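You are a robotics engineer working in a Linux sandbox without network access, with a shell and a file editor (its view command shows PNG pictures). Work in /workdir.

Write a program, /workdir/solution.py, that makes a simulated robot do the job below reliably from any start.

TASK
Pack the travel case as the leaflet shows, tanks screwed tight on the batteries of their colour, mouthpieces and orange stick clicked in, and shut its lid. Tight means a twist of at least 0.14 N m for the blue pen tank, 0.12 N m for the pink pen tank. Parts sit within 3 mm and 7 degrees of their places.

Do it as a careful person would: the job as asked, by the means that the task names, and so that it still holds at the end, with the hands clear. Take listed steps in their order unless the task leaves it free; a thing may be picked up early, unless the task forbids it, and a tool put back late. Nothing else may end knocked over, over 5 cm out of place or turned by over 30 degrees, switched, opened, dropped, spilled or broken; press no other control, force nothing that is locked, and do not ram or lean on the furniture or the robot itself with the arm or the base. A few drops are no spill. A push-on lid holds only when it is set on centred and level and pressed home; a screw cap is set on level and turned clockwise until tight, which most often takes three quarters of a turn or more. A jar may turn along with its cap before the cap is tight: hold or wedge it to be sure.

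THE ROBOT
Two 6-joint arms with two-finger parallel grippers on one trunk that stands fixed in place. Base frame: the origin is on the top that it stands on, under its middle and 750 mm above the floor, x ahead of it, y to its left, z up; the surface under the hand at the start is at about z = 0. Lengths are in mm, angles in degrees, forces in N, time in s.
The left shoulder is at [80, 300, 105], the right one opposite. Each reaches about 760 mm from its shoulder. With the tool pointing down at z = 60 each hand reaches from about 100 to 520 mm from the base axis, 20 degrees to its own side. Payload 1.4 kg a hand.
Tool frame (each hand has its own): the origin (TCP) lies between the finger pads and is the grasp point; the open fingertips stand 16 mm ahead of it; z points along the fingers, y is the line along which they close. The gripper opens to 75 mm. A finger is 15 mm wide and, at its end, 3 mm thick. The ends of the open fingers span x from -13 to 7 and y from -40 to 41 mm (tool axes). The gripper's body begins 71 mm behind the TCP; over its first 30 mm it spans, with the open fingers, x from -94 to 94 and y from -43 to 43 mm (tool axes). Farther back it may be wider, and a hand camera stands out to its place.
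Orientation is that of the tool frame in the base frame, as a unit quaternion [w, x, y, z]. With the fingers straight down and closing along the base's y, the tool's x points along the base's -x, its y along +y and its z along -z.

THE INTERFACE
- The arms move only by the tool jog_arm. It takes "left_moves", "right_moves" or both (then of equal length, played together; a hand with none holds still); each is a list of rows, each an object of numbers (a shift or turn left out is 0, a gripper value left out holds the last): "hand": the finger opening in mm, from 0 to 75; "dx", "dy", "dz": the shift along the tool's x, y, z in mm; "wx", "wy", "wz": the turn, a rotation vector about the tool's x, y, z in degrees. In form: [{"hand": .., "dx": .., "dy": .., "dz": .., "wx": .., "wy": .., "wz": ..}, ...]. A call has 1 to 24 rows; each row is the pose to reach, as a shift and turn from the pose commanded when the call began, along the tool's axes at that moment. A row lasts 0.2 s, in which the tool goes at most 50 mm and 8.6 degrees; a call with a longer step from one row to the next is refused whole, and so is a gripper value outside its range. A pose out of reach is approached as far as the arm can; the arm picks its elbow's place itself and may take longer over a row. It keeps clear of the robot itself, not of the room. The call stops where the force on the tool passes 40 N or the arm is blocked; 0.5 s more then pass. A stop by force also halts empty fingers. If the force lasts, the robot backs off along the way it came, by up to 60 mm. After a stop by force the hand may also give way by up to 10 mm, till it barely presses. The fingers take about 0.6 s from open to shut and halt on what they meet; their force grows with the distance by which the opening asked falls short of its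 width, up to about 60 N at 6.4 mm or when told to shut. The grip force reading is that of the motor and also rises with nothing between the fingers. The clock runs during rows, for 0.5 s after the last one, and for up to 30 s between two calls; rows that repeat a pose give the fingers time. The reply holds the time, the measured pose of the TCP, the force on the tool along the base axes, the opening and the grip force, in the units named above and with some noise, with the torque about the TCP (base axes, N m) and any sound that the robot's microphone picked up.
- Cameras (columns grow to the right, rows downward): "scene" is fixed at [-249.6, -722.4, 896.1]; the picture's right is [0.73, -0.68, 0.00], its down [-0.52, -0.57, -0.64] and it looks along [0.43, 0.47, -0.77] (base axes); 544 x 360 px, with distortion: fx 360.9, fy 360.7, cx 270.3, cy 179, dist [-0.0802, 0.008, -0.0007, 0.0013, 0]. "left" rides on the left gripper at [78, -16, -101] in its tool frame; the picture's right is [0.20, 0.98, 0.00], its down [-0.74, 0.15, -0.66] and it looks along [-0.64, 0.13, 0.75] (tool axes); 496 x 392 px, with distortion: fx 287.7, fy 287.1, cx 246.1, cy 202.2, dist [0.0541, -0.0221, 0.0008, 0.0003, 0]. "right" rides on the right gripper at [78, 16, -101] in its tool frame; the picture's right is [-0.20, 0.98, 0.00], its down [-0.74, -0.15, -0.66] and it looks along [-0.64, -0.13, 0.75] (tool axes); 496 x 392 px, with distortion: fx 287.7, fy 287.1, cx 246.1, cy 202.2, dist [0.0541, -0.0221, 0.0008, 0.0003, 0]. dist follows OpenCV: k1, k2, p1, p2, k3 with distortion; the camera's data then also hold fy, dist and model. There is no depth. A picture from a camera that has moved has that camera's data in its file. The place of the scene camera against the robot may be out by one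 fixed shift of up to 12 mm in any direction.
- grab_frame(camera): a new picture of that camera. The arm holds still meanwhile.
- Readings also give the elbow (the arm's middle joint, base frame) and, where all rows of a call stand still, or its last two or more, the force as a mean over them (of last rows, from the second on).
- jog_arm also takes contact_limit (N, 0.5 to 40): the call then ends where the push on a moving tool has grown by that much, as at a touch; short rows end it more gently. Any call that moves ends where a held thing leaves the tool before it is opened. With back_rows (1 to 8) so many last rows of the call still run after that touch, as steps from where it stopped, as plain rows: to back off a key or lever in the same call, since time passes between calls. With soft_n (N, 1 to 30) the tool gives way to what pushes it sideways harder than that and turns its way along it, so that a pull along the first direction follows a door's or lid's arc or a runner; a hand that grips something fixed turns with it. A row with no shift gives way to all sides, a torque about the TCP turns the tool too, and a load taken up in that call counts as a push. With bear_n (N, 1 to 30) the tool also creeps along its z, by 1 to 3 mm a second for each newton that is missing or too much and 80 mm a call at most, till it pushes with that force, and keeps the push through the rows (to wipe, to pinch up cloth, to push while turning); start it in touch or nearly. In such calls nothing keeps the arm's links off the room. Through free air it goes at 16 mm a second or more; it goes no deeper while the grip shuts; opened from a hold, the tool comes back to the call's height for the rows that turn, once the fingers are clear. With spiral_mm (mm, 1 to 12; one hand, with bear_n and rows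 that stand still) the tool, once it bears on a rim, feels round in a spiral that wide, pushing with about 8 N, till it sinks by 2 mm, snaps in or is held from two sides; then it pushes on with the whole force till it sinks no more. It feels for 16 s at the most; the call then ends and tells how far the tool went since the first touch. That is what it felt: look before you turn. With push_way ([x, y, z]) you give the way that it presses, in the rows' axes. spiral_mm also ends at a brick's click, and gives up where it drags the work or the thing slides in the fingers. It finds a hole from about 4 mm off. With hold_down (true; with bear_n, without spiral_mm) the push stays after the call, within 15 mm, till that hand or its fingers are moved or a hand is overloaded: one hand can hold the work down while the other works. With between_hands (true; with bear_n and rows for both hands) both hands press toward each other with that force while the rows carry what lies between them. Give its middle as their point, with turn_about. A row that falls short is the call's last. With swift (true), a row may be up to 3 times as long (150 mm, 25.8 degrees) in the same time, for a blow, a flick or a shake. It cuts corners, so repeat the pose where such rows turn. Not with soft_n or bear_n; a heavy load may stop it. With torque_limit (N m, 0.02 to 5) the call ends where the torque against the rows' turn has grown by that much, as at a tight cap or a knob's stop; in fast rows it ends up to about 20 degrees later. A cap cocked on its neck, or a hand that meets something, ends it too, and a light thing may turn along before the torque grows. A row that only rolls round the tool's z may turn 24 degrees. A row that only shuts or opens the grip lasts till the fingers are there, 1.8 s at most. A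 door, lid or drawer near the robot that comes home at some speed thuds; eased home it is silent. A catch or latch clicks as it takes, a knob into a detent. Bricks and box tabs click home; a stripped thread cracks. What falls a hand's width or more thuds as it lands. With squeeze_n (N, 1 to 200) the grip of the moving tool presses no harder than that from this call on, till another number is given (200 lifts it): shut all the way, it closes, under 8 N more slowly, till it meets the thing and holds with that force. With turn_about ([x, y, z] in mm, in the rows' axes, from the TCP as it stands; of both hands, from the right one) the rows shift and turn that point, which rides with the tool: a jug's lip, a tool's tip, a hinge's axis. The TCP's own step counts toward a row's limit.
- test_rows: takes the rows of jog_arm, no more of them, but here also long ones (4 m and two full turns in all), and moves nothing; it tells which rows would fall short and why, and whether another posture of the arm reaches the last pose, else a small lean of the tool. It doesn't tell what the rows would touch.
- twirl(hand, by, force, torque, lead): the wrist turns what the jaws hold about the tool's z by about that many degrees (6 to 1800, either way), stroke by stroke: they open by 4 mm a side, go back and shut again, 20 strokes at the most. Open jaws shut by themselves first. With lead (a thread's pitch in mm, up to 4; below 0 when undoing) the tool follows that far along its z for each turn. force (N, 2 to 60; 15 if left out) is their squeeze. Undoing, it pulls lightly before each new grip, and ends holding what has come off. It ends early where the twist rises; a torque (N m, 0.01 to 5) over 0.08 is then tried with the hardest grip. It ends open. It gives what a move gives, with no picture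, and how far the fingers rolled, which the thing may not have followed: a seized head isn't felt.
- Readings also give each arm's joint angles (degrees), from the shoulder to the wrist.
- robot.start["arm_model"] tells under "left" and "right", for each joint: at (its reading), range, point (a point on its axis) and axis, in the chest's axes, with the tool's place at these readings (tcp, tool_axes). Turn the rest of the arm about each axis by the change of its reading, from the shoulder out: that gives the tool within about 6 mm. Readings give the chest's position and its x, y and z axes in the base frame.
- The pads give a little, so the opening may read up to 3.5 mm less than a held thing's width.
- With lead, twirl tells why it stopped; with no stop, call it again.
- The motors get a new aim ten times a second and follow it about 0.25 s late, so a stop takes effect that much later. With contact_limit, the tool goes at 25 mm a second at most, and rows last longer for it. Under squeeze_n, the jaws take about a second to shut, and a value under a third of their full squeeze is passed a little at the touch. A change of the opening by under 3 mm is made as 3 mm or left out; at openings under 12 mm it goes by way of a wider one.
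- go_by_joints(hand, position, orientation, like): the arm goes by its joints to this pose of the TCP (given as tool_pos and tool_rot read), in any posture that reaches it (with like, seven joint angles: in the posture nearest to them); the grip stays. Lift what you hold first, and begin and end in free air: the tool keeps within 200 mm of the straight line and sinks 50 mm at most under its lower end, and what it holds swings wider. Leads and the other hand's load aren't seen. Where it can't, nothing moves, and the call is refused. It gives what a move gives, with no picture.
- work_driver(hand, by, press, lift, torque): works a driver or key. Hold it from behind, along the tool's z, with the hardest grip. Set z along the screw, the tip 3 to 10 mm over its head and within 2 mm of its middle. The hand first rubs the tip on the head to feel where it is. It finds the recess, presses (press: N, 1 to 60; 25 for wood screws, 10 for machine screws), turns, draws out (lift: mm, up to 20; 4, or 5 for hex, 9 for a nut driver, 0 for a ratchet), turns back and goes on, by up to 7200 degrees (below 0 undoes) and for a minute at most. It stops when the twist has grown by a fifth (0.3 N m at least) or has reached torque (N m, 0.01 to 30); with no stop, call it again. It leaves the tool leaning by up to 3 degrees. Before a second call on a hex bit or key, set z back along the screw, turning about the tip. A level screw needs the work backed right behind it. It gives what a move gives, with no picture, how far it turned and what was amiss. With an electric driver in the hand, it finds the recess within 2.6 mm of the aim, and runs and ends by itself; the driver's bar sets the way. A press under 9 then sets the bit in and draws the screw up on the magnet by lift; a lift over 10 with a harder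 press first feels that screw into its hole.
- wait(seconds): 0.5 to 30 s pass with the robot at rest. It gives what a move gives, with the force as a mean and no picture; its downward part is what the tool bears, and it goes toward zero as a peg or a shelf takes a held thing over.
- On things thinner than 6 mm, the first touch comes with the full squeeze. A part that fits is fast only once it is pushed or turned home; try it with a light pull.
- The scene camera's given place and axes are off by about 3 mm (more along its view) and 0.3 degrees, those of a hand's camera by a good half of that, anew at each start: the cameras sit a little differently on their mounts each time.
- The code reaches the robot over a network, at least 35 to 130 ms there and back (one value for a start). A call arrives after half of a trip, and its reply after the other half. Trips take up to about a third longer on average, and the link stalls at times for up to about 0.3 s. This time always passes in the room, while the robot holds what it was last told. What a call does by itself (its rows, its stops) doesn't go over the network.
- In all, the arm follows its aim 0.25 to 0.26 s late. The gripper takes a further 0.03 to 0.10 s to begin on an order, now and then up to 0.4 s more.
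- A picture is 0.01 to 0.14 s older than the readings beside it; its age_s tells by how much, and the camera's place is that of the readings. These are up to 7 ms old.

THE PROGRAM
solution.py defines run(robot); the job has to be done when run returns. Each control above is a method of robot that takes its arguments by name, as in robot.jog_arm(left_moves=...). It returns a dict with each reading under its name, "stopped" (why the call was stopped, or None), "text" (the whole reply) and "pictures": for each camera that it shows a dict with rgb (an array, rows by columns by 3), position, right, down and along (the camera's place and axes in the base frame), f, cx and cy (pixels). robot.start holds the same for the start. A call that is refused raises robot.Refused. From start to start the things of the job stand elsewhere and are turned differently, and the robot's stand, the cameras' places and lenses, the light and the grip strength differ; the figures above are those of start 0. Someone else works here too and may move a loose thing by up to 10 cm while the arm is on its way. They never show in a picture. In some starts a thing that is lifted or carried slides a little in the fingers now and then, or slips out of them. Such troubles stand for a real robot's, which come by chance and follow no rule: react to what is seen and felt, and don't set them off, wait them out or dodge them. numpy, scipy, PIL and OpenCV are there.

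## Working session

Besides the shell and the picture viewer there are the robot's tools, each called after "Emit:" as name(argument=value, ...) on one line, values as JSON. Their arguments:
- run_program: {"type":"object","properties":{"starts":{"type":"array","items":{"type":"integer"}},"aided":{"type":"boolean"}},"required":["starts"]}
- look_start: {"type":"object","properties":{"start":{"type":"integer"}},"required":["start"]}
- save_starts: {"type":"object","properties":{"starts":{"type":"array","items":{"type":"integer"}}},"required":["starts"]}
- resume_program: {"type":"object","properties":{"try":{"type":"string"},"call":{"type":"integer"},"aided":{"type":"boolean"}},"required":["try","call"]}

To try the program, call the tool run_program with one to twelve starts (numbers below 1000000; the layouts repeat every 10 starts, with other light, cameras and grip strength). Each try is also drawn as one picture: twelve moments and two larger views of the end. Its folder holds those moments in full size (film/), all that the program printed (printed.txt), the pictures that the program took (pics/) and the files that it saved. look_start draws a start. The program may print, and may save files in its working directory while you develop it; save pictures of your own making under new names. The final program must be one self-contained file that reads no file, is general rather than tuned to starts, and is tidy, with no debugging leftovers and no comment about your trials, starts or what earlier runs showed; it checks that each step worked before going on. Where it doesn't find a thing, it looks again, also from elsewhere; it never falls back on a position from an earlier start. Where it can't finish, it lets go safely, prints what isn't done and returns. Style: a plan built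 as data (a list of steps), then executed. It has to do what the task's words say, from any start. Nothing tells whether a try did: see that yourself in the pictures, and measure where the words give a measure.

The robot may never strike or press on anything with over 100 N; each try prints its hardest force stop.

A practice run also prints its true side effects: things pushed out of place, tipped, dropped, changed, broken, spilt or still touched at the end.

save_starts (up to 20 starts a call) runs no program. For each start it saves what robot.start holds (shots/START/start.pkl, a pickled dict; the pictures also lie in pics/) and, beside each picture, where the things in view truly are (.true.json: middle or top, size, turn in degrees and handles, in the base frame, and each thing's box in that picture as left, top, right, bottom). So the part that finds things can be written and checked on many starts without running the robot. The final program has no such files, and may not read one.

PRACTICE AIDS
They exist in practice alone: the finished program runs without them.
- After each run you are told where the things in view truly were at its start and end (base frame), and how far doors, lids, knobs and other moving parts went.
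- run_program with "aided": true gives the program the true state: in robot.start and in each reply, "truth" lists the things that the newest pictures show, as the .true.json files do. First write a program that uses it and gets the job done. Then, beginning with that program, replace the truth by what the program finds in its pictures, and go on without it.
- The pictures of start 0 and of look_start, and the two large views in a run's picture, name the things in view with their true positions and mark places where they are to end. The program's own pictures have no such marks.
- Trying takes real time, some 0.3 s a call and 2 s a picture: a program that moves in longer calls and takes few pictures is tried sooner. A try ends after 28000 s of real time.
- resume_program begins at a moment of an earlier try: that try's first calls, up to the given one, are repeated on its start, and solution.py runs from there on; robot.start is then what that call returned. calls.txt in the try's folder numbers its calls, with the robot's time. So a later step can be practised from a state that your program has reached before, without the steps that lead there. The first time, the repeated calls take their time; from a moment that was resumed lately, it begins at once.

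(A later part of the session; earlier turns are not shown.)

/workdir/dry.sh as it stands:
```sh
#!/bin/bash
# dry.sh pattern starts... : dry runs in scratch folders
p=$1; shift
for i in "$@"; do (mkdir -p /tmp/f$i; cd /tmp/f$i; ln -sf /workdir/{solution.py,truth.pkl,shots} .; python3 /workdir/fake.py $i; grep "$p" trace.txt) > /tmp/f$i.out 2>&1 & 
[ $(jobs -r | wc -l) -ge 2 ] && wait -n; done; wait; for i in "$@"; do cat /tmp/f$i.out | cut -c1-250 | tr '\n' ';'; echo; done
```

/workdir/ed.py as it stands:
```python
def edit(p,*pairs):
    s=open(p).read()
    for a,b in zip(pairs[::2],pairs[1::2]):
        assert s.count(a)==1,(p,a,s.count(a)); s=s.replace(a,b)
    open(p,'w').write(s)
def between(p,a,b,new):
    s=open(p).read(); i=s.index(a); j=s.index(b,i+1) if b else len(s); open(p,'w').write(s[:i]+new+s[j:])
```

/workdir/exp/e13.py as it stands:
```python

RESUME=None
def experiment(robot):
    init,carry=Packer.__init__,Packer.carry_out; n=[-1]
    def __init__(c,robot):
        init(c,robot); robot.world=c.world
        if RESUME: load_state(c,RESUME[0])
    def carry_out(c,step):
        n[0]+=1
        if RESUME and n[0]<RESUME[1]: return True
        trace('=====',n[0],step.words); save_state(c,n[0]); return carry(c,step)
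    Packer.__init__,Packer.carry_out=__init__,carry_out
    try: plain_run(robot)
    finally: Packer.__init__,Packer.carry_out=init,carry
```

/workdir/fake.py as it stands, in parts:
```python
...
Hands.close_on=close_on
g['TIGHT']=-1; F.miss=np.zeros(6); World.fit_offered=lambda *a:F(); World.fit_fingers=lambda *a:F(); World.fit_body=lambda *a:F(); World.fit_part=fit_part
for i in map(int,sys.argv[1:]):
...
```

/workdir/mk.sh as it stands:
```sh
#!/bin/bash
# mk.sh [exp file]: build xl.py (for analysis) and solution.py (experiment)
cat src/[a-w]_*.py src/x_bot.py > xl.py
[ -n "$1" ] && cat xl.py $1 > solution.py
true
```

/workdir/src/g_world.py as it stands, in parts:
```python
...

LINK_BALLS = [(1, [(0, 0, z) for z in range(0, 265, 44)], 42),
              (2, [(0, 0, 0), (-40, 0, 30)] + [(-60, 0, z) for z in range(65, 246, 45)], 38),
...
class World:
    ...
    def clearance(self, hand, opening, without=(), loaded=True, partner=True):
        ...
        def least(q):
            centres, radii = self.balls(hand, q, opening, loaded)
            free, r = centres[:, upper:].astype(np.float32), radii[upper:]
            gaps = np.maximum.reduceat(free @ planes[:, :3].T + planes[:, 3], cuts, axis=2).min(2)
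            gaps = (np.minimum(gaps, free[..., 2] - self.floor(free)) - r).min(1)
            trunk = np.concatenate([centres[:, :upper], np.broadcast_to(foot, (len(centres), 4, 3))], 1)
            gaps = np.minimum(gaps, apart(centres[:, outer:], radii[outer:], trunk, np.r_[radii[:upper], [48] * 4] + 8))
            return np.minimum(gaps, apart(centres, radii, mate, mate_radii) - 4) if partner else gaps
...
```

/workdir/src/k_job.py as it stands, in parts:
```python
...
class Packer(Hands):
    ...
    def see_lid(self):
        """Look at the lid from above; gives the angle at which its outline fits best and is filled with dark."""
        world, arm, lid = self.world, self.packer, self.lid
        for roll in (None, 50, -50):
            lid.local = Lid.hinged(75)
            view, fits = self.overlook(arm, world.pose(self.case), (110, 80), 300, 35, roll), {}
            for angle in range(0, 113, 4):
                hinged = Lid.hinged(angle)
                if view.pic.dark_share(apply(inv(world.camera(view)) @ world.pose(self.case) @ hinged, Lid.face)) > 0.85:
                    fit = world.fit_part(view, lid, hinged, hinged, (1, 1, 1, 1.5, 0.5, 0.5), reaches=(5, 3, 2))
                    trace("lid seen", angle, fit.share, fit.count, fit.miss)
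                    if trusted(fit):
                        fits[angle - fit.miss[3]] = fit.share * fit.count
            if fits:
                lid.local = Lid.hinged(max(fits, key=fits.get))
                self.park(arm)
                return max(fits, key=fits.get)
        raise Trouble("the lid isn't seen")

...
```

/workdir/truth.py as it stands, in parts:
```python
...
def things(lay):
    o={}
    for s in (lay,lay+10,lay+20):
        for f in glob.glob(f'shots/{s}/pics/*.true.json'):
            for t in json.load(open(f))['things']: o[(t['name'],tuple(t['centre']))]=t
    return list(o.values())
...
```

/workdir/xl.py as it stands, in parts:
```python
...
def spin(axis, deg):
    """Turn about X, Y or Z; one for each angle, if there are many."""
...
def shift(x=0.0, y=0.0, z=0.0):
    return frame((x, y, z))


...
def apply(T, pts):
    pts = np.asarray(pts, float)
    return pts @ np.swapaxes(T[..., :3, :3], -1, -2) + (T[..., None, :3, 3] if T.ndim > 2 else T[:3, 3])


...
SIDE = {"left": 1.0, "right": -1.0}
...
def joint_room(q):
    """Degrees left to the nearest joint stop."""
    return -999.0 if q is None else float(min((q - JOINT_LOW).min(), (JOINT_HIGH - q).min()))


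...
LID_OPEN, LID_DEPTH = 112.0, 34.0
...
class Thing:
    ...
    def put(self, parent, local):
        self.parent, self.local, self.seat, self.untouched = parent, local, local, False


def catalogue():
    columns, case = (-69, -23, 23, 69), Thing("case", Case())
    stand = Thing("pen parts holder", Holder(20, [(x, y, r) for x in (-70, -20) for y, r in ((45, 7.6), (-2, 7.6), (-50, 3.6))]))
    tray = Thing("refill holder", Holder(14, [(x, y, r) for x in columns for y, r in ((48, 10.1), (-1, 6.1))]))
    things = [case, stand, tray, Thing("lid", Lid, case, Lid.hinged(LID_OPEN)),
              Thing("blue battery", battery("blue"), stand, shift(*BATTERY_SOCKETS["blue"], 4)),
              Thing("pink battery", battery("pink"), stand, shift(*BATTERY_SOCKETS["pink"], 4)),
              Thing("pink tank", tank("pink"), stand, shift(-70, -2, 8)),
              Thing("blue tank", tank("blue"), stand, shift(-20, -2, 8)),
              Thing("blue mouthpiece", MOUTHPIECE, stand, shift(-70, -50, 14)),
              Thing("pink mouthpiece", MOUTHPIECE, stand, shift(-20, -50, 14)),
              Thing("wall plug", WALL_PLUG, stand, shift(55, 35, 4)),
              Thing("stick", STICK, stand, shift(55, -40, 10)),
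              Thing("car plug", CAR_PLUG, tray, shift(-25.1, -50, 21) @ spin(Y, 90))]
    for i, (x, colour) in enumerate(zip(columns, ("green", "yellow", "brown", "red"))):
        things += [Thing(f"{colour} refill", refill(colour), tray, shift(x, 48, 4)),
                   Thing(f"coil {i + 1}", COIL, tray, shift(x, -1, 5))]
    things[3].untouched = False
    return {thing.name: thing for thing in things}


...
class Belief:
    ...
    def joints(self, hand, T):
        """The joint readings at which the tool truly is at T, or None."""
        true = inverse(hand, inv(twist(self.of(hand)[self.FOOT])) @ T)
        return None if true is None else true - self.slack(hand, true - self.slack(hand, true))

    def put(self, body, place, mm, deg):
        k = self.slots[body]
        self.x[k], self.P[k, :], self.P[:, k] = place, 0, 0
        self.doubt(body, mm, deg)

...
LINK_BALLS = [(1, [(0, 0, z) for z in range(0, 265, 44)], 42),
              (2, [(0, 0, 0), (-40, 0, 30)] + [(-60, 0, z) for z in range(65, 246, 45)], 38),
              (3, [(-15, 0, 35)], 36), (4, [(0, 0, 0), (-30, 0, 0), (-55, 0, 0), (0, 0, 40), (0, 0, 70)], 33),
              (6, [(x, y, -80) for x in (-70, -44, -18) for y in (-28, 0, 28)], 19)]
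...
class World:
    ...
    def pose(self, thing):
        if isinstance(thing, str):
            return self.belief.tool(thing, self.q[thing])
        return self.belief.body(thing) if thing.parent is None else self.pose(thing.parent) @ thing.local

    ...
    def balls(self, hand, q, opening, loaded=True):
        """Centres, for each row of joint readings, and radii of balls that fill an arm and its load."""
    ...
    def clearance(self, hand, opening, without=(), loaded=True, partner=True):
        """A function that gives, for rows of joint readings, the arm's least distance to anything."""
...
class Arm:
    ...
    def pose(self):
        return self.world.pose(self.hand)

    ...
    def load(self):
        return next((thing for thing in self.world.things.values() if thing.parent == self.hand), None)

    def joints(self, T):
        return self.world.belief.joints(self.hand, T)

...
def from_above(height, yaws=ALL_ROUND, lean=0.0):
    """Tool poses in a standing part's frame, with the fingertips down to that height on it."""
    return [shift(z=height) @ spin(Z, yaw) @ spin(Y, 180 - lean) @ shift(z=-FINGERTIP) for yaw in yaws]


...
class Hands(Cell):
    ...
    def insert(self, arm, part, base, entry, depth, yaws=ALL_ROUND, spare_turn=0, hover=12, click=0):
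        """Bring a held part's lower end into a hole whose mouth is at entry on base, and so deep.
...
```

```bash
cd /workdir && python3 - <<'E'
from ed import edit
edit('src/k_job.py',"fits[angle - fit.miss[3]] = fit.share * fit.count","fits[angle - fit.miss[3]] = fit.share ** 4 * fit.count")
s=open('fake.py').read()
if 'dark_share' not in s:
    s=s.replace("g['TIGHT']=-1;","Picture.dark_share=lambda *a:1.0\ng['TIGHT']=-1;")
    open('fake.py','w').write(s)
E
./mk.sh exp/e13.py && time ./dry.sh " again" 0 1 2 3 4 5 6 7 8 9; nproc
```

```text
The case is packed and shut.;0 calls 570 pics 172 robot s 817 cpu 30.8;
The case is packed and shut.;1 calls 586 pics 172 robot s 832 cpu 32.1;
Trouble while trying to start the blue tank on its battery: no room to set the blue tank.;Trouble while trying to start the blue tank on its battery: no room to set the blue tank.;Trouble while trying to start the blue tank on its battery: no room to set the blue tank.;Trouble while trying to start the blue tank on its battery: no room to set the blue tank.;Not done: start the blue tank on its battery; screw the blue tank tight; stand the blue pen back; start the pink tank on its battery; screw the pink tank tight; stand the pink pen back; click the blue pen's mouthpiece in; click the pink pen's mouthpi;2 calls 105 pics 38 robot s 248 cpu 13.3;58 again no room to set the blue tank;83 again no room to set the blue tank;106 again no room to set the blue tank;129 again no room to set the blue tank;
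The case is packed and shut.;3 calls 571 pics 172 robot s 835 cpu 35.8;
The case is packed and shut.;4 calls 603 pics 172 robot s 847 cpu 32.1;
The case is packed and shut.;5 calls 582 pics 172 robot s 833 cpu 32.6;
The case is packed and shut.;6 calls 588 pics 172 robot s 836 cpu 34.3;
The case is packed and shut.;7 calls 611 pics 172 robot s 790 cpu 26.0;
The case is packed and shut.;8 calls 591 pics 172 robot s 839 cpu 35.3;
The case is packed and shut.;9 calls 602 pics 172 robot s 849 cpu 35.0;
2
real	2m44.749s
user	4m59.360s
sys	0m8.691s
```

```bash
cd /workdir && diff <(cat src_v26/g_world.py) src/g_world.py | grep -n "trunk" ; python3 - <<'E'
from ed import edit
edit('src/g_world.py',"np.r_[radii[:upper], [48] * 4] + 8))","np.r_[radii[:upper], [48] * 4] + 3))")
E
./mk.sh exp/e13.py && time ./dry.sh " again" 2 12 22 7; grep -h "near itself\|robot itself\|reach" runs/027_start*/trace.txt | cut -c1-220 | head
```

```text
49:<             gaps = np.minimum(gaps, apart(centres[:, outer:], radii[outer:], trunk, np.r_[radii[:upper], [48] * 4]))
51:>             gaps = np.minimum(gaps, apart(centres[:, outer:], radii[outer:], trunk, np.r_[radii[:upper], [48] * 4] + 8))
Trouble while trying to start the pink tank on its battery: no room to set the pink tank.;Trouble while trying to start the pink tank on its battery: no room to set the pink tank.;Trouble while trying to start the pink tank on its battery: no room to set the pink tank.;Trouble while trying to start the pink tank on its battery: no room to set the pink tank.;Not done: start the pink tank on its battery; screw the pink tank tight; stand the pink pen back; click the blue pen's mouthpiece in; click the pink pen's mouthpiece in; pack the pink pen; pack the blue pen; pack the car plug; click the stick into th;2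 calls 177 pics 55 robot s 340 cpu 17.2;147 again no room to set the pink tank;172 again no room to set the pink tank;195 again no room to set the pink tank;218 again no room to set the pink tank;
Trouble while trying to start the pink tank on its battery: no room to set the pink tank.;Trouble while trying to start the pink tank on its battery: no room to set the pink tank.;Trouble while trying to start the pink tank on its battery: no room to set the pink tank.;Trouble while trying to start the pink tank on its battery: no room to set the pink tank.;Not done: start the pink tank on its battery; screw the pink tank tight; stand the pink pen back; click the blue pen's mouthpiece in; click the pink pen's mouthpiece in; pack the pink pen; pack the blue pen; pack the car plug; click the stick into th;12 calls 177 pics 55 robot s 340 cpu 17.2;147 again no room to set the pink tank;172 again no room to set the pink tank;195 again no room to set the pink tank;218 again no room to set the pink tank;
Trouble while trying to start the pink tank on its battery: no room to set the pink tank.;Trouble while trying to start the pink tank on its battery: no room to set the pink tank.;Trouble while trying to start the pink tank on its battery: no room to set the pink tank.;Trouble while trying to start the pink tank on its battery: no room to set the pink tank.;Not done: start the pink tank on its battery; screw the pink tank tight; stand the pink pen back; click the blue pen's mouthpiece in; click the pink pen's mouthpiece in; pack the pink pen; pack the blue pen; pack the car plug; click the stick into th;22 calls 178 pics 55 robot s 341 cpu 16.9;148 again no room to set the pink tank;173 again no room to set the pink tank;196 again no room to set the pink tank;219 again no room to set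 the pink tank;
The case is packed and shut.;7 calls 618 pics 172 robot s 791 cpu 26.3;
1838    ! jog_arm [[left hand out of reach, approached as far as the arm can row 8 (row 8: the arm would meet the robot's body; short by 6.0 mm and 0.0 degrees)]]
317    ! jog_arm [[left hand out of reach, approached as far as the arm can row 4 (row 4: the arm would meet the robot's body; short by 5.0 mm and 0.0 degrees)]]
319    ! jog_arm [[left hand out of reach, approached as far as the arm can row 1 (row 1: the arm would meet the robot's body; short by 12.0 mm and 1.0 degrees)]]
320    ! jog_arm [[left hand out of reach, approached as far as the arm can row 1 (row 1: the arm would meet the robot's body; short by 12.0 mm and 0.0 degrees)]]
321    ! jog_arm [[left hand out of reach, approached as far as the arm can row 1 (row 1: the arm would meet the robot's body; short by 12.0 mm and 0.0 degrees)]]
322    ! jog_arm [[left hand out of reach, approached as far as the arm can row 1 (row 1: the arm would meet the robot's body; short by 12.0 mm and 0.0 degrees)]]
323    ! jog_arm [[left hand out of reach, approached as far as the arm can row 1 (row 1: the arm would meet the robot's body; short by 12.0 mm and 0.0 degrees)]]
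324    ! jog_arm [[left hand out of reach, approached as far as the arm can row 1 (row 1: the arm would meet the robot's body; short by 12.0 mm and 0.0 degrees)]]
325    ! jog_arm [[left hand out of reach, approached as far as the arm can row 1 (row 1: the arm would meet the robot's body; short by 11.0 mm and 0.0 degrees)]]
real	0m44.765s
user	1m13.621s
sys	0m4.792s
```

```bash
cd /workdir && grep -l "^1838 .*reach" runs/027_start*/trace.txt; f=$(grep -l "^1838 .*reach" runs/027_start*/trace.txt); grep -v "sight\|head pan" $f | grep -B8 -A5 "^1838 .*reach" | cut -c1-200; python3 - <<'E'
from ed import edit
edit('src/g_world.py',"np.r_[radii[:upper], [48] * 4] + 3))","np.r_[radii[:upper], [48] * 4]))")
E
./mk.sh exp/e13.py; python3 - <<'E'
import pickle
T=pickle.load(open('/workdir/truth.pkl','rb'))
for i in range(10): print(i,{k:[round(a) for a in v] for k,v in T[i].items()})
E
```

```text
runs/027_start38/trace.txt
1820 ready
1821 sunk [1.37 -0.98 0.45] [1.00 -0.30 0.60]
1822 sunk [-0.18 -1.56 -5.38] [1.20 -2.20 0.80]
1823 sunk [-0.01 -1.75 -6.94] [1.60 -3.40 0.70]
1824 sunk [1.29 -1.25 -8.41] [0.30 -1.00 0.30]
1825 sunk [0.74 -1.44 -9.22] [0.60 0.10 0.80]
1826 sunk [0.62 -1.31 -12.85] [-0.60 5.30 -2.00]
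1828 again the stick doesn't go in
1838    ! jog_arm [[left hand out of reach, approached as far as the arm can row 8 (row 8: the arm would meet the robot's body; short by 6.0 mm and 0.0 degrees)]]
0 {'case': [213, -240, -87], 'stand': [159, 40, 268], 'tray': [182, -490, -88]}
1 {'case': [216, -208, -93], 'stand': [170, 40, -90], 'tray': [166, -490, -109]}
2 {'case': [195, 41, 97], 'stand': [218, -241, 96], 'tray': [229, 292, 85]}
3 {'case': [201, -232, -89], 'stand': [174, 41, -100], 'tray': [214, -500, 270]}
4 {'case': [219, -231, -90], 'stand': [182, 45, -84], 'tray': [182, -481, 264]}
5 {'case': [216, -238, -97], 'stand': [154, 41, 269], 'tray': [215, -484, -89]}
6 {'case': [211, -202, -83], 'stand': [170, 40, -90], 'tray': [201, -484, -100]}
7 {'case': [201, -70, 86], 'stand': [230, -346, 88], 'tray': [222, 194, 93]}
8 {'case': [216, -203, -97], 'stand': [161, 45, 265], 'tray': [213, -485, 270]}
9 {'case': [212, -239, -93], 'stand': [176, 46, 273], 'tray': [178, -503, -82]}
```

```bash
cd /workdir && cat > /tmp/l2.py <<'E'
import sys; sys.path.insert(0,'/workdir')
import pickle,numpy as np
from xl import *
st=pickle.load(open('/workdir/shots/2/start.pkl','rb')); TR=pickle.load(open('/workdir/truth.pkl','rb'))
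w=World(st); NM={'case':'case','pen parts holder':'stand','refill holder':'tray'}
for b in w.bodies: w.belief.put(b,TR[2][NM[b.name]],1,1)
hand='right'
for col in ('blue','pink'):
  bat=w.things[col+' battery']; hold=from_above(21,[0])[0]
  print(col)
  for yaw in range(0,360,20):
    T=w.pose(bat)@shift(z=74-2.7)@spin(Z,yaw)@hold
    q=w.belief.joints(hand,T)
    if q is None: continue
    c,r=w.balls(hand,q,21,False)
    upper, outer = len(LINK_BALLS[0][1]), sum(len(pts) for _, pts, _ in LINK_BALLS[:3])
    foot = apply(shift(60, 300 * SIDE[hand]), [(0, y, z) for y, z in ((-65, -35), (65, -35), (0, 10), (0, 55))])
    trunk=np.vstack([c[0,:upper],foot]); rt=np.r_[r[:upper],[48]*4]
    d=np.linalg.norm(c[0,outer:,None]-trunk,axis=2)-r[outer:,None]-rt
    i,j=np.unravel_index(d.argmin(),d.shape)
    print(yaw,'room %.0f'%joint_room(q),q.round(0),'own %.1f'%d.min(),i,j,'all %.1f'%w.clearance(hand,21,[bat],False,False)(q)[0])
E
python3 /tmp/l2.py
```

```text
blue
0 room 5 [ 14. -35. 132.  83.  90. -83.] own 38.7 41 0 all 30.4
20 room 2 [  13.  -39.  133.   86.   90. -103.] own 26.7 49 0 all 26.7
40 room -9 [  10.  -42.  134.   88.   90. -127.] own 18.0 59 1 all 18.0
60 room -37 [   2.  -44.  135.   90.   90. -155.] own 14.4 59 1 all 11.0
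80 room -56 [ -9. -45. 135.  90.  90. 174.] own 19.5 58 0 all 8.9
100 room -26 [-19. -44. 134.  89.  90. 144.] own 14.0 58 1 all 13.2
120 room 0 [-26. -41. 134.  87.  90. 118.] own 20.9 48 0 all 20.9
140 room 3 [-28. -37. 132.  85.  90.  95.] own 30.9 48 0 all 30.6
160 room 6 [-28. -33. 131.  82.  90.  76.] own 41.4 44 0 all 34.5
180 room 7 [-25. -30. 129.  81.  90.  59.] own 43.2 36 0 all 39.0
200 room 9 [-21. -27. 128.  79.  90.  42.] own 45.1 36 0 all 34.5
220 room 10 [-17. -25. 127.  78.  90.  27.] own 46.9 14 2 all 30.6
240 room 10 [-11. -24. 126.  78.  90.  12.] own 20.1 14 2 all 20.1
260 room 10 [ -6. -24. 126.  78.  90.  -3.] own 3.2 14 2 all 3.2
280 room 10 [ -1. -24. 126.  78.  90. -17.] own 6.1 14 2 all 6.1
300 room 9 [  4. -26. 127.  79.  90. -32.] own 26.7 14 2 all 26.7
320 room 8 [  8. -28. 129.  80.  90. -48.] own 44.1 37 0 all 27.3
340 room 7 [ 12. -31. 130.  81.  90. -65.] own 43.0 43 0 all 28.3
pink
0 room 7 [ 35. -31. 130.  81.  90. -61.] own 41.6 37 0 all 39.0
20 room 5 [ 38. -34. 131.  83.  90. -79.] own 39.2 47 0 all 34.5
40 room 3 [ 38. -38. 133.  85.  90. -99.] own 27.6 49 0 all 27.6
60 room -4 [  35.  -42.  134.   88.   90. -122.] own 18.6 49 0 all 18.6
80 room -31 [  27.  -44.  135.   90.   90. -149.] own 12.8 59 1 all 10.8
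100 room -62 [  17.  -45.  135.   90.   90. -180.] own 20.4 59 0 all 7.5
120 room -31 [  6. -44. 135.  90.  90. 149.] own 12.8 58 1 all 10.8
140 room -4 [ -1. -42. 134.  88.  90. 122.] own 18.5 48 0 all 18.5
160 room 3 [ -5. -38. 133.  85.  90.  99.] own 27.4 48 0 all 27.4
180 room 5 [ -4. -34. 131.  83.  90.  79.] own 39.1 46 0 all 30.4
200 room 7 [ -2. -31. 130.  81.  90.  61.] own 41.6 36 0 all 28.3
220 room 8 [  2. -28. 128.  80.  90.  45.] own 43.1 36 0 all 27.3
240 room 9 [  6. -26. 127.  79.  90.  30.] own 45.3 26 0 all 26.7
260 room 10 [ 11. -24. 127.  78.  90.  15.] own 23.9 14 2 all 23.9
280 room 10 [ 17. -24. 126.  78.  90.   0.] own 4.4 14 2 all 4.4
300 room 10 [ 22. -24. 127.  78.  90. -15.] own 3.2 14 2 all 3.2
320 room 9 [ 27. -26. 127.  79.  90. -30.] own 21.2 14 2 all 21.2
340 room 8 [ 32. -28. 128.  80.  90. -45.] own 43.1 37 0 all 34.5
```

```bash
cd /workdir && python3 - <<'E'
from ed import edit
edit('src/g_world.py',"[(0, 0, z) for z in range(0, 265, 44)], 42)","[(0, 0, z) for z in range(0, 265, 44)], 40)")
E
./mk.sh exp/e13.py && ./dry.sh " again" 2 12
```

```text
The case is packed and shut.;2 calls 592 pics 172 robot s 786 cpu 24.1;
The case is packed and shut.;12 calls 592 pics 172 robot s 786 cpu 24.1;
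```

Emit:
run_program(starts=[40,41,42,43,44,45,46,47,48,49], aided=true)

```text
start 40: the program ran to its end; ended at 1228 s after 786 calls; force stops 0; side effects: none; picture: runs/028_start40/film.png
truly, at the start (base frame, mm): travel case middle [213.0, -240.0, 11.0], turned -87.0 degrees; blue pen battery middle [207.0, 108.0, 41.0], turned -92.0 degrees; pink pen battery middle [205.0, 58.0, 41.0], turned -92.0 degrees; white wall plug middle [192.0, -17.0, 27.0], turned 178.0 degrees; short car plug middle [132.0, -492.0, 21.0], turned -178.0 degrees; tobacco refill middle [231.0, -511.0, 27.0], turned -88.0 degrees; menthol refill middle [227.0, -420.0, 27.0], turned -88.0 degrees; brass pen coil middle [180.0, -467.0, 18.0], turned -88.0 degrees; vanilla refill middle [229.0, -465.0, 27.0], turned -88.0 degrees; brass pen coil middle [182.0, -513.0, 18.0], turned -88.0 degrees; brass pen coil middle [184.0, -559.0, 18.0], turned -88.0 degrees; blue pen tank middle [158.0, 60.0, 31.0], turned -92.0 degrees; pink pen tank middle [160.0, 110.0, 31.0], turned -92.0 degrees; orange charging stick middle [117.0, -14.0, 29.0], turned 178.0 degrees; blue staff t-shirt middle [234.0, 350.0, 41.0], its own corners (two of the hem, then the upper outer ends) [[232.0, 481.0, 4.0], [257.0, 331.0, 2.0], [127.0, 446.0, 1.0], [298.0, 434.0, 1.0]], the middle of its top edge [208.0, 220.0, 7.0], 13% lying open; refill holder middle [182.0, -490.0, 7.0], turned -88.0 degrees
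truly, at the end (base frame, mm): travel case middle [213.0, -240.0, 11.0], turned -87.0 degrees; blue pen battery middle [155.0, -181.0, 20.0], turned -177.0 degrees; pink pen battery middle [187.0, -178.0, 20.0], turned -177.0 degrees; white wall plug middle [227.0, -162.0, 23.0], turned -40.0 degrees; short car plug middle [232.0, -263.0, 22.0], turned -177.0 degrees; tobacco refill middle [231.0, -511.0, 27.0], turned -88.0 degrees; menthol refill middle [227.0, -420.0, 27.0], turned -88.0 degrees; vanilla refill middle [229.0, -466.0, 27.0], turned -88.0 degrees; cherry refill middle [233.0, -557.0, 27.0], turned -88.0 degrees; brass pen coil middle [154.0, -97.0, 13.0], turned -37.0 degrees; blue pen tank middle [158.0, -237.0, 20.0], turned 3.0 degrees; pink pen tank middle [190.0, -234.0, 20.0], turned 3.0 degrees; orange charging stick middle [229.0, -194.0, 23.0], turned -12.0 degrees; blue staff t-shirt middle [234.0, 350.0, 41.0], its own corners (two of the hem, then the upper outer ends) [[232.0, 481.0, 4.0], [257.0, 331.0, 2.0], [127.0, 446.0, 1.0], [298.0, 434.0, 1.0]], the middle of its top edge [208.0, 220.0, 7.0], 13% lying open; travel case lid middle [349.0, -233.0, 88.0], turned to 112.0 degrees (shut 0.0, open 112.0); refill holder middle [182.0, -490.0, 7.0], turned -88.0 degrees
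truly, parts that move: travel case lid turns from 0 (shut) to 112 (open) degrees: 112 at the start, 112 to 112 on the way, 112 at the end
Trouble while trying to pack coil 4: no room to set the coil 4.
Trouble while trying to pack coil 4: no room to set the coil 4.
Trouble while trying to pack coil 4: no room to set the coil 4.
Trouble while trying to pack coil 4: no room to set the coil 4.
Not done: pack coil 4; pack the brown refill; pack the green refill; pack the yellow refill; pack the red refill; shut the lid.

start 41: the program ran to its end; ended at 1219 s after 857 calls; force stops 0; side effects: none; picture: runs/028_start41/film.png
truly, at the start (base frame, mm): travel case middle [216.0, -208.0, 11.0], turned -93.0 degrees; blue pen battery middle [215.0, 110.0, 41.0], turned -90.0 degrees; pink pen battery middle [215.0, 60.0, 41.0], turned -90.0 degrees; white wall plug middle [205.0, -15.0, 27.0], turned -180.0 degrees; short car plug middle [119.0, -474.0, 21.0], turned 161.0 degrees; tobacco refill middle [204.0, -527.0, 27.0], turned -109.0 degrees; brass pen coil middle [158.0, -511.0, 18.0], turned -109.0 degrees; cherry refill middle [189.0, -571.0, 27.0], turned -109.0 degrees; brass pen coil middle [143.0, -555.0, 18.0], turned -109.0 degrees; blue pen tank middle [168.0, 60.0, 31.0], turned -90.0 degrees; black mouthpiece middle [120.0, 110.0, 24.0], turned -90.0 degrees; pink pen tank middle [168.0, 110.0, 31.0], turned -90.0 degrees; black mouthpiece middle [120.0, 60.0, 24.0], turned -90.0 degrees; orange charging stick middle [130.0, -15.0, 29.0], turned 180.0 degrees; travel case lid middle [352.0, -214.0, 88.0], turned to 112.0 degrees (shut 0.0, open 112.0); blue staff t-shirt middle [234.0, 350.0, 41.0], its own corners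 (two of the hem, then the upper outer ends) [[232.0, 481.0, 4.0], [257.0, 331.0, 2.0], [127.0, 446.0, 1.0], [298.0, 434.0, 1.0]], the middle of its top edge [208.0, 220.0, 7.0], 13% lying open
truly, at the end (base frame, mm): travel case middle [216.0, -208.0, 11.0], turned -93.0 degrees; white wall plug middle [238.0, -132.0, 23.0], turned -51.0 degrees; orange charging stick middle [237.0, -164.0, 23.0], turned -24.0 degrees; blue staff t-shirt middle [234.0, 350.0, 41.0], its own corners (two of the hem, then the upper outer ends) [[232.0, 481.0, 4.0], [257.0, 331.0, 2.0], [127.0, 446.0, 1.0], [298.0, 434.0, 1.0]], the middle of its top edge [208.0, 220.0, 7.0], 13% lying open; travel case lid middle [216.0, -208.0, 48.0], turned to -0.0 degrees (shut 0.0, open 112.0); refill holder middle [166.0, -490.0, 7.0], turned -109.0 degrees; travel case leaflet middle [485.0, 68.0, 133.0], turned -78.0 degrees; green towel middle [513.0, -532.0, 22.0], its own corners [[531.0, -416.0, 1.0], [486.0, -510.0, 1.0], [531.0, -682.0, 1.0], [633.0, -566.0, 1.0]], 22% lying open; pen parts holder middle [170.0, 40.0, 10.0], turned -90.0 degrees
truly, parts that move: travel case lid turns from 0 (shut) to 112 (open) degrees: 112 at the start, -0 to 112 on the way, -0 at the end
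The case is packed and shut.

start 42: the program ran to its end; ended at 1141 s after 788 calls; force stops 0; side effects: none; picture: runs/028_start42/film.png
truly, at the start (base frame, mm): travel case middle [195.0, 41.0, 11.0], turned 97.0 degrees; blue pen battery middle [181.0, -315.0, 41.0], turned 96.0 degrees; pink pen battery middle [176.0, -266.0, 41.0], turned 96.0 degrees; white wall plug middle [177.0, -190.0, 27.0], turned 6.0 degrees; short car plug middle [279.0, 288.0, 21.0], turned -5.0 degrees; tobacco refill middle [183.0, 319.0, 27.0], turned 85.0 degrees; brass pen coil middle [224.0, 223.0, 18.0], turned 85.0 degrees; menthol refill middle [176.0, 227.0, 27.0], turned 85.0 degrees; brass pen coil middle [228.0, 269.0, 18.0], turned 85.0 degrees; vanilla refill middle [179.0, 273.0, 27.0], turned 85.0 degrees; brass pen coil middle [232.0, 315.0, 18.0], turned 85.0 degrees; cherry refill middle [187.0, 365.0, 27.0], turned 85.0 degrees; brass pen coil middle [236.0, 361.0, 18.0], turned 85.0 degrees; blue pen tank middle [222.0, -260.0, 31.0], turned 96.0 degrees; pink pen tank middle [228.0, -310.0, 31.0], turned 96.0 degrees; orange charging stick middle [252.0, -181.0, 29.0], turned 6.0 degrees
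truly, at the end (base frame, mm): travel case middle [195.0, 41.0, 11.0], turned 97.0 degrees; refill holder middle [229.0, 292.0, 7.0], turned 85.0 degrees; pen parts holder middle [218.0, -241.0, 10.0], turned 97.0 degrees; blue staff t-shirt middle [166.0, -550.0, 41.0], its own corners (two of the hem, then the upper outer ends) [[168.0, -681.0, 4.0], [143.0, -531.0, 2.0], [273.0, -646.0, 1.0], [102.0, -634.0, 1.0]], the middle of its top edge [192.0, -420.0, 7.0], 13% lying open; travel case lid middle [196.0, 41.0, 48.0], turned to -0.0 degrees (shut 0.0, open 112.0)
truly, parts that move: travel case lid turns from 0 (shut) to 112 (open) degrees: -0 at the start, -0 to -0 on the way, -0 at the end
Trouble while trying to shut the lid: the right arm stopped in row 3 (right hand): the held thing left the tool; the commanded pose is now the measured one.
The case is packed and shut.

start 43: the program ran to its end; ended at 1302 s after 932 calls; force stops 0; side effects: none; picture: runs/028_start43/film.png
truly, at the start (base frame, mm): travel case middle [201.0, -232.0, 11.0], turned -89.0 degrees; blue pen battery middle [231.0, 102.0, 41.0], turned -100.0 degrees; pink pen battery middle [222.0, 52.0, 41.0], turned -100.0 degrees; white wall plug middle [199.0, -19.0, 27.0], turned 170.0 degrees; short car plug middle [164.0, -499.0, 21.0], turned 180.0 degrees; tobacco refill middle [262.0, -523.0, 27.0], turned -90.0 degrees; brass pen coil middle [214.0, -431.0, 18.0], turned -90.0 degrees; menthol refill middle [263.0, -431.0, 27.0], turned -90.0 degrees; brass pen coil middle [213.0, -477.0, 18.0], turned -90.0 degrees; vanilla refill middle [262.0, -477.0, 27.0], turned -90.0 degrees; brass pen coil middle [213.0, -523.0, 18.0], turned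 -90.0 degrees; cherry refill middle [262.0, -569.0, 27.0], turned -90.0 degrees; brass pen coil middle [213.0, -569.0, 18.0], turned -90.0 degrees; blue pen tank middle [176.0, 61.0, 31.0], turned -100.0 degrees; black mouthpiece middle [138.0, 119.0, 24.0], turned -100.0 degrees; pink pen tank middle [185.0, 110.0, 31.0], turned -100.0 degrees
truly, at the end (base frame, mm): travel case middle [201.0, -232.0, 11.0], turned -89.0 degrees; white wall plug middle [218.0, -155.0, 23.0], turned -43.0 degrees; short car plug middle [221.0, -256.0, 22.0], turned -179.0 degrees; tobacco refill middle [258.0, -319.0, 29.0], turned -88.0 degrees; brass pen coil middle [257.0, -142.0, 24.0], turned 71.0 degrees; menthol refill middle [222.0, -319.0, 29.0], turned -168.0 degrees; brass pen coil middle [258.0, -175.0, 24.0], turned 81.0 degrees; vanilla refill middle [186.0, -320.0, 29.0], turned -139.0 degrees; brass pen coil middle [260.0, -207.0, 24.0], turned 81.0 degrees; cherry refill middle [149.0, -322.0, 29.0], turned -89.0 degrees; brass pen coil middle [259.0, -239.0, 24.0], turned 81.0 degrees; orange charging stick middle [218.0, -187.0, 23.0], turned 74.0 degrees; travel case lid middle [337.0, -229.0, 88.0], turned to 112.0 degrees (shut 0.0, open 112.0); blue staff t-shirt middle [234.0, 350.0, 41.0], its own corners (two of the hem, then the upper outer ends) [[232.0, 481.0, 4.0], [257.0, 331.0, 2.0], [127.0, 446.0, 1.0], [298.0, 434.0, 1.0]], the middle of its top edge [208.0, 220.0, 7.0], 13% lying open; refill holder middle [214.0, -500.0, 7.0], turned -90.0 degrees; travel case leaflet middle [451.0, 146.0, 133.0], turned -88.0 degrees
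truly, parts that move: travel case lid turns from 0 (shut) to 112 (open) degrees: 112 at the start, 112 to 112 on the way, 112 at the end
Trouble while trying to pack the red refill: the red refill isn't in its place.
Trouble while trying to pack the red refill: the red refill isn't in its place.
Trouble while trying to pack the red refill: the red refill isn't in its place.
Trouble while trying to pack the red refill: the red refill isn't in its place.
Not done: pack the red refill; shut the lid.

start 44: the program ran to its end; ended at 1177 s after 827 calls; force stops 0; side effects: none; picture: runs/028_start44/film.png
truly, at the start (base frame, mm): travel case middle [219.0, -231.0, 11.0], turned -90.0 degrees; blue pen battery middle [219.0, 120.0, 41.0], turned -84.0 degrees; pink pen battery middle [225.0, 70.0, 41.0], turned -84.0 degrees; white wall plug middle [223.0, -5.0, 27.0], turned -174.0 degrees; short car plug middle [132.0, -475.0, 21.0], turned 174.0 degrees; tobacco refill middle [227.0, -509.0, 27.0], turned -96.0 degrees; brass pen coil middle [189.0, -412.0, 18.0], turned -96.0 degrees; menthol refill middle [237.0, -417.0, 27.0], turned -96.0 degrees; brass pen coil middle [184.0, -458.0, 18.0], turned -96.0 degrees; vanilla refill middle [232.0, -463.0, 27.0], turned -96.0 degrees; brass pen coil middle [179.0, -503.0, 18.0], turned -96.0 degrees; cherry refill middle [222.0, -554.0, 27.0], turned -96.0 degrees; brass pen coil middle [174.0, -549.0, 18.0], turned -96.0 degrees; blue pen tank middle [178.0, 65.0, 31.0], turned -84.0 degrees; pink pen tank middle [172.0, 115.0, 31.0], turned -84.0 degrees; orange charging stick middle [148.0, -14.0, 29.0], turned -174.0 degrees
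truly, at the end (base frame, mm): travel case middle [219.0, -231.0, 11.0], turned -90.0 degrees; white wall plug middle [237.0, -154.0, 23.0], turned -49.0 degrees; orange charging stick middle [237.0, -186.0, 23.0], turned 21.0 degrees; blue staff t-shirt middle [234.0, 350.0, 41.0], its own corners (two of the hem, then the upper outer ends) [[232.0, 481.0, 4.0], [257.0, 331.0, 2.0], [127.0, 446.0, 1.0], [298.0, 434.0, 1.0]], the middle of its top edge [208.0, 220.0, 7.0], 13% lying open; travel case lid middle [219.0, -231.0, 48.0], turned to -0.0 degrees (shut 0.0, open 112.0); refill holder middle [182.0, -480.0, 7.0], turned -96.0 degrees; green towel middle [513.0, -532.0, 22.0], its own corners [[531.0, -416.0, 1.0], [486.0, -510.0, 1.0], [531.0, -682.0, 1.0], [633.0, -566.0, 1.0]], 22% lying open; travel case leaflet middle [511.0, 41.0, 133.0], turned -93.0 degrees; pen parts holder middle [182.0, 45.0, 10.0], turned -84.0 degrees
truly, parts that move: travel case lid turns from 0 (shut) to 112 (open) degrees: 112 at the start, -0 to 112 on the way, -0 at the end
The case is packed and shut.

start 45: the program ran to its end; ended at 1166 s after 812 calls; force stops 0; side effects: none; picture: runs/028_start45/film.png
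truly, at the start (base frame, mm): travel case middle [216.0, -238.0, 11.0], turned -97.0 degrees; blue pen battery middle [201.0, 110.0, 41.0], turned -91.0 degrees; pink pen battery middle [200.0, 60.0, 41.0], turned -91.0 degrees; white wall plug middle [188.0, -15.0, 27.0], turned 179.0 degrees; short car plug middle [165.0, -485.0, 21.0], turned -178.0 degrees; tobacco refill middle [263.0, -506.0, 27.0], turned -88.0 degrees; brass pen coil middle [212.0, -415.0, 18.0], turned -88.0 degrees; menthol refill middle [261.0, -414.0, 27.0], turned -88.0 degrees; brass pen coil middle [213.0, -461.0, 18.0], turned -88.0 degrees; vanilla refill middle [262.0, -460.0, 27.0], turned -88.0 degrees; brass pen coil middle [214.0, -507.0, 18.0], turned -88.0 degrees; cherry refill middle [265.0, -552.0, 27.0], turned -88.0 degrees; brass pen coil middle [216.0, -553.0, 18.0], turned -88.0 degrees; blue pen tank middle [153.0, 61.0, 31.0], turned -91.0 degrees; black mouthpiece middle [106.0, 112.0, 24.0], turned -91.0 degrees; pink pen tank middle [154.0, 111.0, 31.0], turned -91.0 degrees
truly, at the end (base frame, mm): travel case middle [216.0, -238.0, 11.0], turned -97.0 degrees; white wall plug middle [244.0, -165.0, 23.0], turned -56.0 degrees; orange charging stick middle [240.0, -196.0, 23.0], turned -20.0 degrees; blue staff t-shirt middle [234.0, 350.0, 41.0], its own corners (two of the hem, then the upper outer ends) [[232.0, 481.0, 4.0], [257.0, 331.0, 2.0], [127.0, 446.0, 1.0], [298.0, 434.0, 1.0]], the middle of its top edge [208.0, 220.0, 7.0], 13% lying open; travel case lid middle [216.0, -238.0, 48.0], turned to -0.0 degrees (shut 0.0, open 112.0); refill holder middle [215.0, -484.0, 7.0], turned -88.0 degrees; green towel middle [513.0, -532.0, 22.0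], its own corners [[531.0, -416.0, 1.0], [486.0, -510.0, 1.0], [531.0, -682.0, 1.0], [633.0, -566.0, 1.0]], 22% lying open; travel case leaflet middle [483.0, 61.0, 133.0], turned -83.0 degrees; pen parts holder middle [155.0, 40.0, 10.0], turned -92.0 degrees
truly, parts that move: travel case lid turns from 0 (shut) to 112 (open) degrees: 112 at the start, -0 to 112 on the way, -0 at the end
The case is packed and shut.

start 46: the program ran to its end; ended at 1251 s after 855 calls; force stops 0; side effects: none; picture: runs/028_start46/film.png
truly, at the start (base frame, mm): travel case middle [211.0, -202.0, 11.0], turned -83.0 degrees; blue pen battery middle [215.0, 110.0, 41.0], turned -90.0 degrees; pink pen battery middle [215.0, 60.0, 41.0], turned -90.0 degrees; short car plug middle [151.0, -475.0, 21.0], turned 170.0 degrees; tobacco refill middle [244.0, -515.0, 27.0], turned -100.0 degrees; brass pen coil middle [212.0, -416.0, 18.0], turned -100.0 degrees; menthol refill middle [260.0, -424.0, 27.0], turned -100.0 degrees; brass pen coil middle [204.0, -461.0, 18.0], turned -100.0 degrees; vanilla refill middle [252.0, -470.0, 27.0], turned -100.0 degrees; brass pen coil middle [196.0, -507.0, 18.0], turned -100.0 degrees; cherry refill middle [236.0, -560.0, 27.0], turned -100.0 degrees; brass pen coil middle [188.0, -552.0, 18.0], turned -100.0 degrees; blue pen tank middle [168.0, 60.0, 31.0], turned -90.0 degrees; pink pen tank middle [168.0, 110.0, 31.0], turned -90.0 degrees; orange charging stick middle [130.0, -15.0, 29.0], turned 180.0 degrees; blue staff t-shirt middle [234.0, 350.0, 41.0], its own corners (two of the hem, then the upper outer ends) [[232.0, 481.0, 4.0], [257.0, 331.0, 2.0], [127.0, 446.0, 1.0], [298.0, 434.0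, 1.0]], the middle of its top edge [208.0, 220.0, 7.0], 13% lying open
truly, at the end (base frame, mm): travel case middle [211.0, -202.0, 11.0], turned -83.0 degrees; white wall plug middle [220.0, -124.0, 23.0], turned -42.0 degrees; orange charging stick middle [224.0, -156.0, 23.0], turned 37.0 degrees; blue staff t-shirt middle [234.0, 350.0, 41.0], its own corners (two of the hem, then the upper outer ends) [[232.0, 481.0, 4.0], [257.0, 331.0, 2.0], [127.0, 446.0, 1.0], [298.0, 434.0, 1.0]], the middle of its top edge [208.0, 220.0, 7.0], 13% lying open; travel case lid middle [211.0, -203.0, 48.0], turned to -0.0 degrees (shut 0.0, open 112.0); refill holder middle [201.0, -484.0, 7.0], turned -100.0 degrees; travel case leaflet middle [480.0, 131.0, 133.0], turned -87.0 degrees; green towel middle [513.0, -532.0, 22.0], its own corners [[531.0, -416.0, 1.0], [486.0, -510.0, 1.0], [531.0, -682.0, 1.0], [633.0, -566.0, 1.0]], 22% lying open; pen parts holder middle [170.0, 40.0, 10.0], turned -90.0 degrees
truly, parts that move: travel case lid turns from 0 (shut) to 112 (open) degrees: 112 at the start, -0 to 112 on the way, -0 at the end
Trouble while trying to shut the lid: the left hand was held up on its way.
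The case is packed and shut.

start 47: the program ran to its end; ended at 1220 s after 891 calls; force stops 0; side effects: none; picture: runs/028_start47/film.png
truly, at the start (base frame, mm): travel case middle [201.0, -70.0, 11.0], turned 86.0 degrees; blue pen battery middle [182.0, -415.0, 41.0], turned 88.0 degrees; pink pen battery middle [184.0, -365.0, 41.0], turned 88.0 degrees; white wall plug middle [197.0, -290.0, 27.0], turned -2.0 degrees; short car plug middle [272.0, 196.0, 21.0], turned 3.0 degrees; tobacco refill middle [173.0, 214.0, 27.0], turned 93.0 degrees; brass pen coil middle [227.0, 125.0, 18.0], turned 93.0 degrees; menthol refill middle [178.0, 122.0, 27.0], turned 93.0 degrees; brass pen coil middle [225.0, 171.0, 18.0], turned 93.0 degrees; vanilla refill middle [176.0, 168.0, 27.0], turned 93.0 degrees; cherry refill middle [171.0, 260.0, 27.0], turned 93.0 degrees; blue pen tank middle [231.0, -366.0, 31.0], turned 88.0 degrees; black mouthpiece middle [277.0, -418.0, 24.0], turned 88.0 degrees; pink pen tank middle [229.0, -416.0, 31.0], turned 88.0 degrees; orange charging stick middle [272.0, -293.0, 29.0], turned -2.0 degrees; pen parts holder middle [230.0, -346.0, 10.0], turned 88.0 degrees
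truly, at the end (base frame, mm): travel case middle [201.0, -70.0, 11.0], turned 86.0 degrees; blue pen battery middle [252.0, -137.0, 20.0], turned -4.0 degrees; pink pen battery middle [220.0, -135.0, 20.0], turned -4.0 degrees; white wall plug middle [178.0, -146.0, 23.0], turned -47.0 degrees; short car plug middle [184.0, -44.0, 22.0], turned -4.0 degrees; tobacco refill middle [174.0, 214.0, 27.0], turned 93.0 degrees; menthol refill middle [178.0, 122.0, 27.0], turned 93.0 degrees; vanilla refill middle [176.0, 168.0, 27.0], turned 93.0 degrees; brass pen coil middle [217.0, 330.0, 6.0], turned 12.0 degrees; cherry refill middle [171.0, 260.0, 27.0], turned 93.0 degrees; brass pen coil middle [220.0, 263.0, 18.0], turned 93.0 degrees; blue pen tank middle [256.0, -81.0, 20.0], turned -4.0 degrees; pink pen tank middle [224.0, -79.0, 20.0], turned -4.0 degrees; orange charging stick middle [180.0, -114.0, 23.0], turned -35.0 degrees; pen parts holder middle [230.0, -346.0, 10.0], turned 88.0 degrees; refill holder middle [223.0, 194.0, 7.0], turned 93.0 degrees
truly, parts that move: travel case lid turns from 0 (shut) to 112 (open) degrees: 112 at the start, 112 to 112 on the way, 112 at the end
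Trouble while trying to pack coil 3: the coil 3 isn't in its place.
Trouble while trying to pack coil 3: the coil 3 doesn't go in.
Trouble while trying to pack coil 3: no room to set the coil 3.
Trouble while trying to pack coil 3: no room to set the coil 3.
Not done: pack coil 3; pack coil 4; pack the brown refill; pack the green refill; pack the yellow refill; pack the red refill; shut the lid.

start 48: the program ran to its end; ended at 1196 s after 836 calls; force stops 0; side effects: none; picture: runs/028_start48/film.png
truly, at the start (base frame, mm): travel case middle [216.0, -203.0, 11.0], turned -97.0 degrees; blue pen battery middle [212.0, 111.0, 41.0], turned -95.0 degrees; pink pen battery middle [208.0, 61.0, 41.0], turned -95.0 degrees; white wall plug middle [192.0, -13.0, 27.0], turned 175.0 degrees; short car plug middle [163.0, -484.0, 21.0], turned 179.0 degrees; tobacco refill middle [261.0, -508.0, 27.0], turned -91.0 degrees; brass pen coil middle [213.0, -416.0, 18.0], turned -91.0 degrees; menthol refill middle [262.0, -416.0, 27.0], turned -91.0 degrees; brass pen coil middle [213.0, -462.0, 18.0], turned -91.0 degrees; vanilla refill middle [262.0, -462.0, 27.0], turned -91.0 degrees; brass pen coil middle [212.0, -508.0, 18.0], turned -91.0 degrees; cherry refill middle [261.0, -554.0, 27.0], turned -91.0 degrees; brass pen coil middle [212.0, -554.0, 18.0], turned -91.0 degrees; blue pen tank middle [161.0, 65.0, 31.0], turned -95.0 degrees; black mouthpiece middle [117.0, 119.0, 24.0], turned -95.0 degrees; pink pen tank middle [165.0, 115.0, 31.0], turned -95.0 degrees
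truly, at the end (base frame, mm): travel case middle [216.0, -203.0, 11.0], turned -97.0 degrees; white wall plug middle [244.0, -128.0, 23.0], turned -56.0 degrees; orange charging stick middle [240.0, -160.0, 23.0], turned -38.0 degrees; blue staff t-shirt middle [234.0, 350.0, 41.0], its own corners (two of the hem, then the upper outer ends) [[232.0, 481.0, 4.0], [257.0, 331.0, 2.0], [127.0, 446.0, 1.0], [298.0, 434.0, 1.0]], the middle of its top edge [208.0, 220.0, 7.0], 13% lying open; travel case lid middle [216.0, -202.0, 48.0], turned to -0.0 degrees (shut 0.0, open 112.0); refill holder middle [213.0, -485.0, 7.0], turned -91.0 degrees; travel case leaflet middle [498.0, 154.0, 133.0], turned -95.0 degrees; green towel middle [513.0, -532.0, 22.0], its own corners [[531.0, -416.0, 1.0], [486.0, -510.0, 1.0], [531.0, -682.0, 1.0], [633.0, -566.0, 1.0]], 22% lying open; pen parts holder middle [162.0, 45.0, 10.0], turned -95.0 degrees
truly, parts that move: travel case lid turns from 0 (shut) to 112 (open) degrees: -0 at the start, -0 to -0 on the way, -0 at the end
The case is packed and shut.

start 49: the program ran to its end; ended at 1195 s after 793 calls; force stops 0; side effects: none; picture: runs/028_start49/film.png
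truly, at the start (base frame, mm): travel case middle [212.0, -239.0, 11.0], turned -93.0 degrees; blue pen battery middle [217.0, 118.0, 41.0], turned -87.0 degrees; pink pen battery middle [220.0, 68.0, 41.0], turned -87.0 degrees; white wall plug middle [213.0, -8.0, 27.0], turned -177.0 degrees; short car plug middle [128.0, -509.0, 21.0], turned -172.0 degrees; tobacco refill middle [229.0, -519.0, 27.0], turned -82.0 degrees; brass pen coil middle [168.0, -434.0, 18.0], turned -82.0 degrees; menthol refill middle [216.0, -428.0, 27.0], turned -82.0 degrees; brass pen coil middle [174.0, -480.0, 18.0], turned -82.0 degrees; vanilla refill middle [222.0, -473.0, 27.0], turned -82.0 degrees; brass pen coil middle [180.0, -526.0, 18.0], turned -82.0 degrees; cherry refill middle [235.0, -565.0, 27.0], turned -82.0 degrees; brass pen coil middle [186.0, -571.0, 18.0], turned -82.0 degrees; blue pen tank middle [173.0, 65.0, 31.0], turned -87.0 degrees; black mouthpiece middle [122.0, 113.0, 24.0], turned -87.0 degrees; pink pen tank middle [170.0, 115.0, 31.0], turned -87.0 degrees
truly, at the end (base frame, mm): travel case middle [212.0, -239.0, 11.0], turned -93.0 degrees; white wall plug middle [235.0, -163.0, 23.0], turned -52.0 degrees; orange charging stick middle [233.0, -195.0, 23.0], turned -83.0 degrees; blue staff t-shirt middle [234.0, 350.0, 41.0], its own corners (two of the hem, then the upper outer ends) [[232.0, 481.0, 4.0], [257.0, 331.0, 2.0], [127.0, 446.0, 1.0], [298.0, 434.0, 1.0]], the middle of its top edge [208.0, 220.0, 7.0], 13% lying open; travel case lid middle [212.0, -239.0, 48.0], turned to -0.0 degrees (shut 0.0, open 112.0); refill holder middle [178.0, -503.0, 7.0], turned -82.0 degrees; green towel middle [513.0, -532.0, 22.0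], its own corners [[531.0, -416.0, 1.0], [486.0, -510.0, 1.0], [531.0, -682.0, 1.0], [633.0, -566.0, 1.0]], 22% lying open; travel case leaflet middle [465.0, 88.0, 133.0], turned -97.0 degrees; pen parts holder middle [176.0, 45.0, 10.0], turned -87.0 degrees
truly, parts that move: travel case lid turns from 0 (shut) to 112 (open) degrees: -0 at the start, -0 to -0 on the way, -0 at the end
The case is packed and shut.
```

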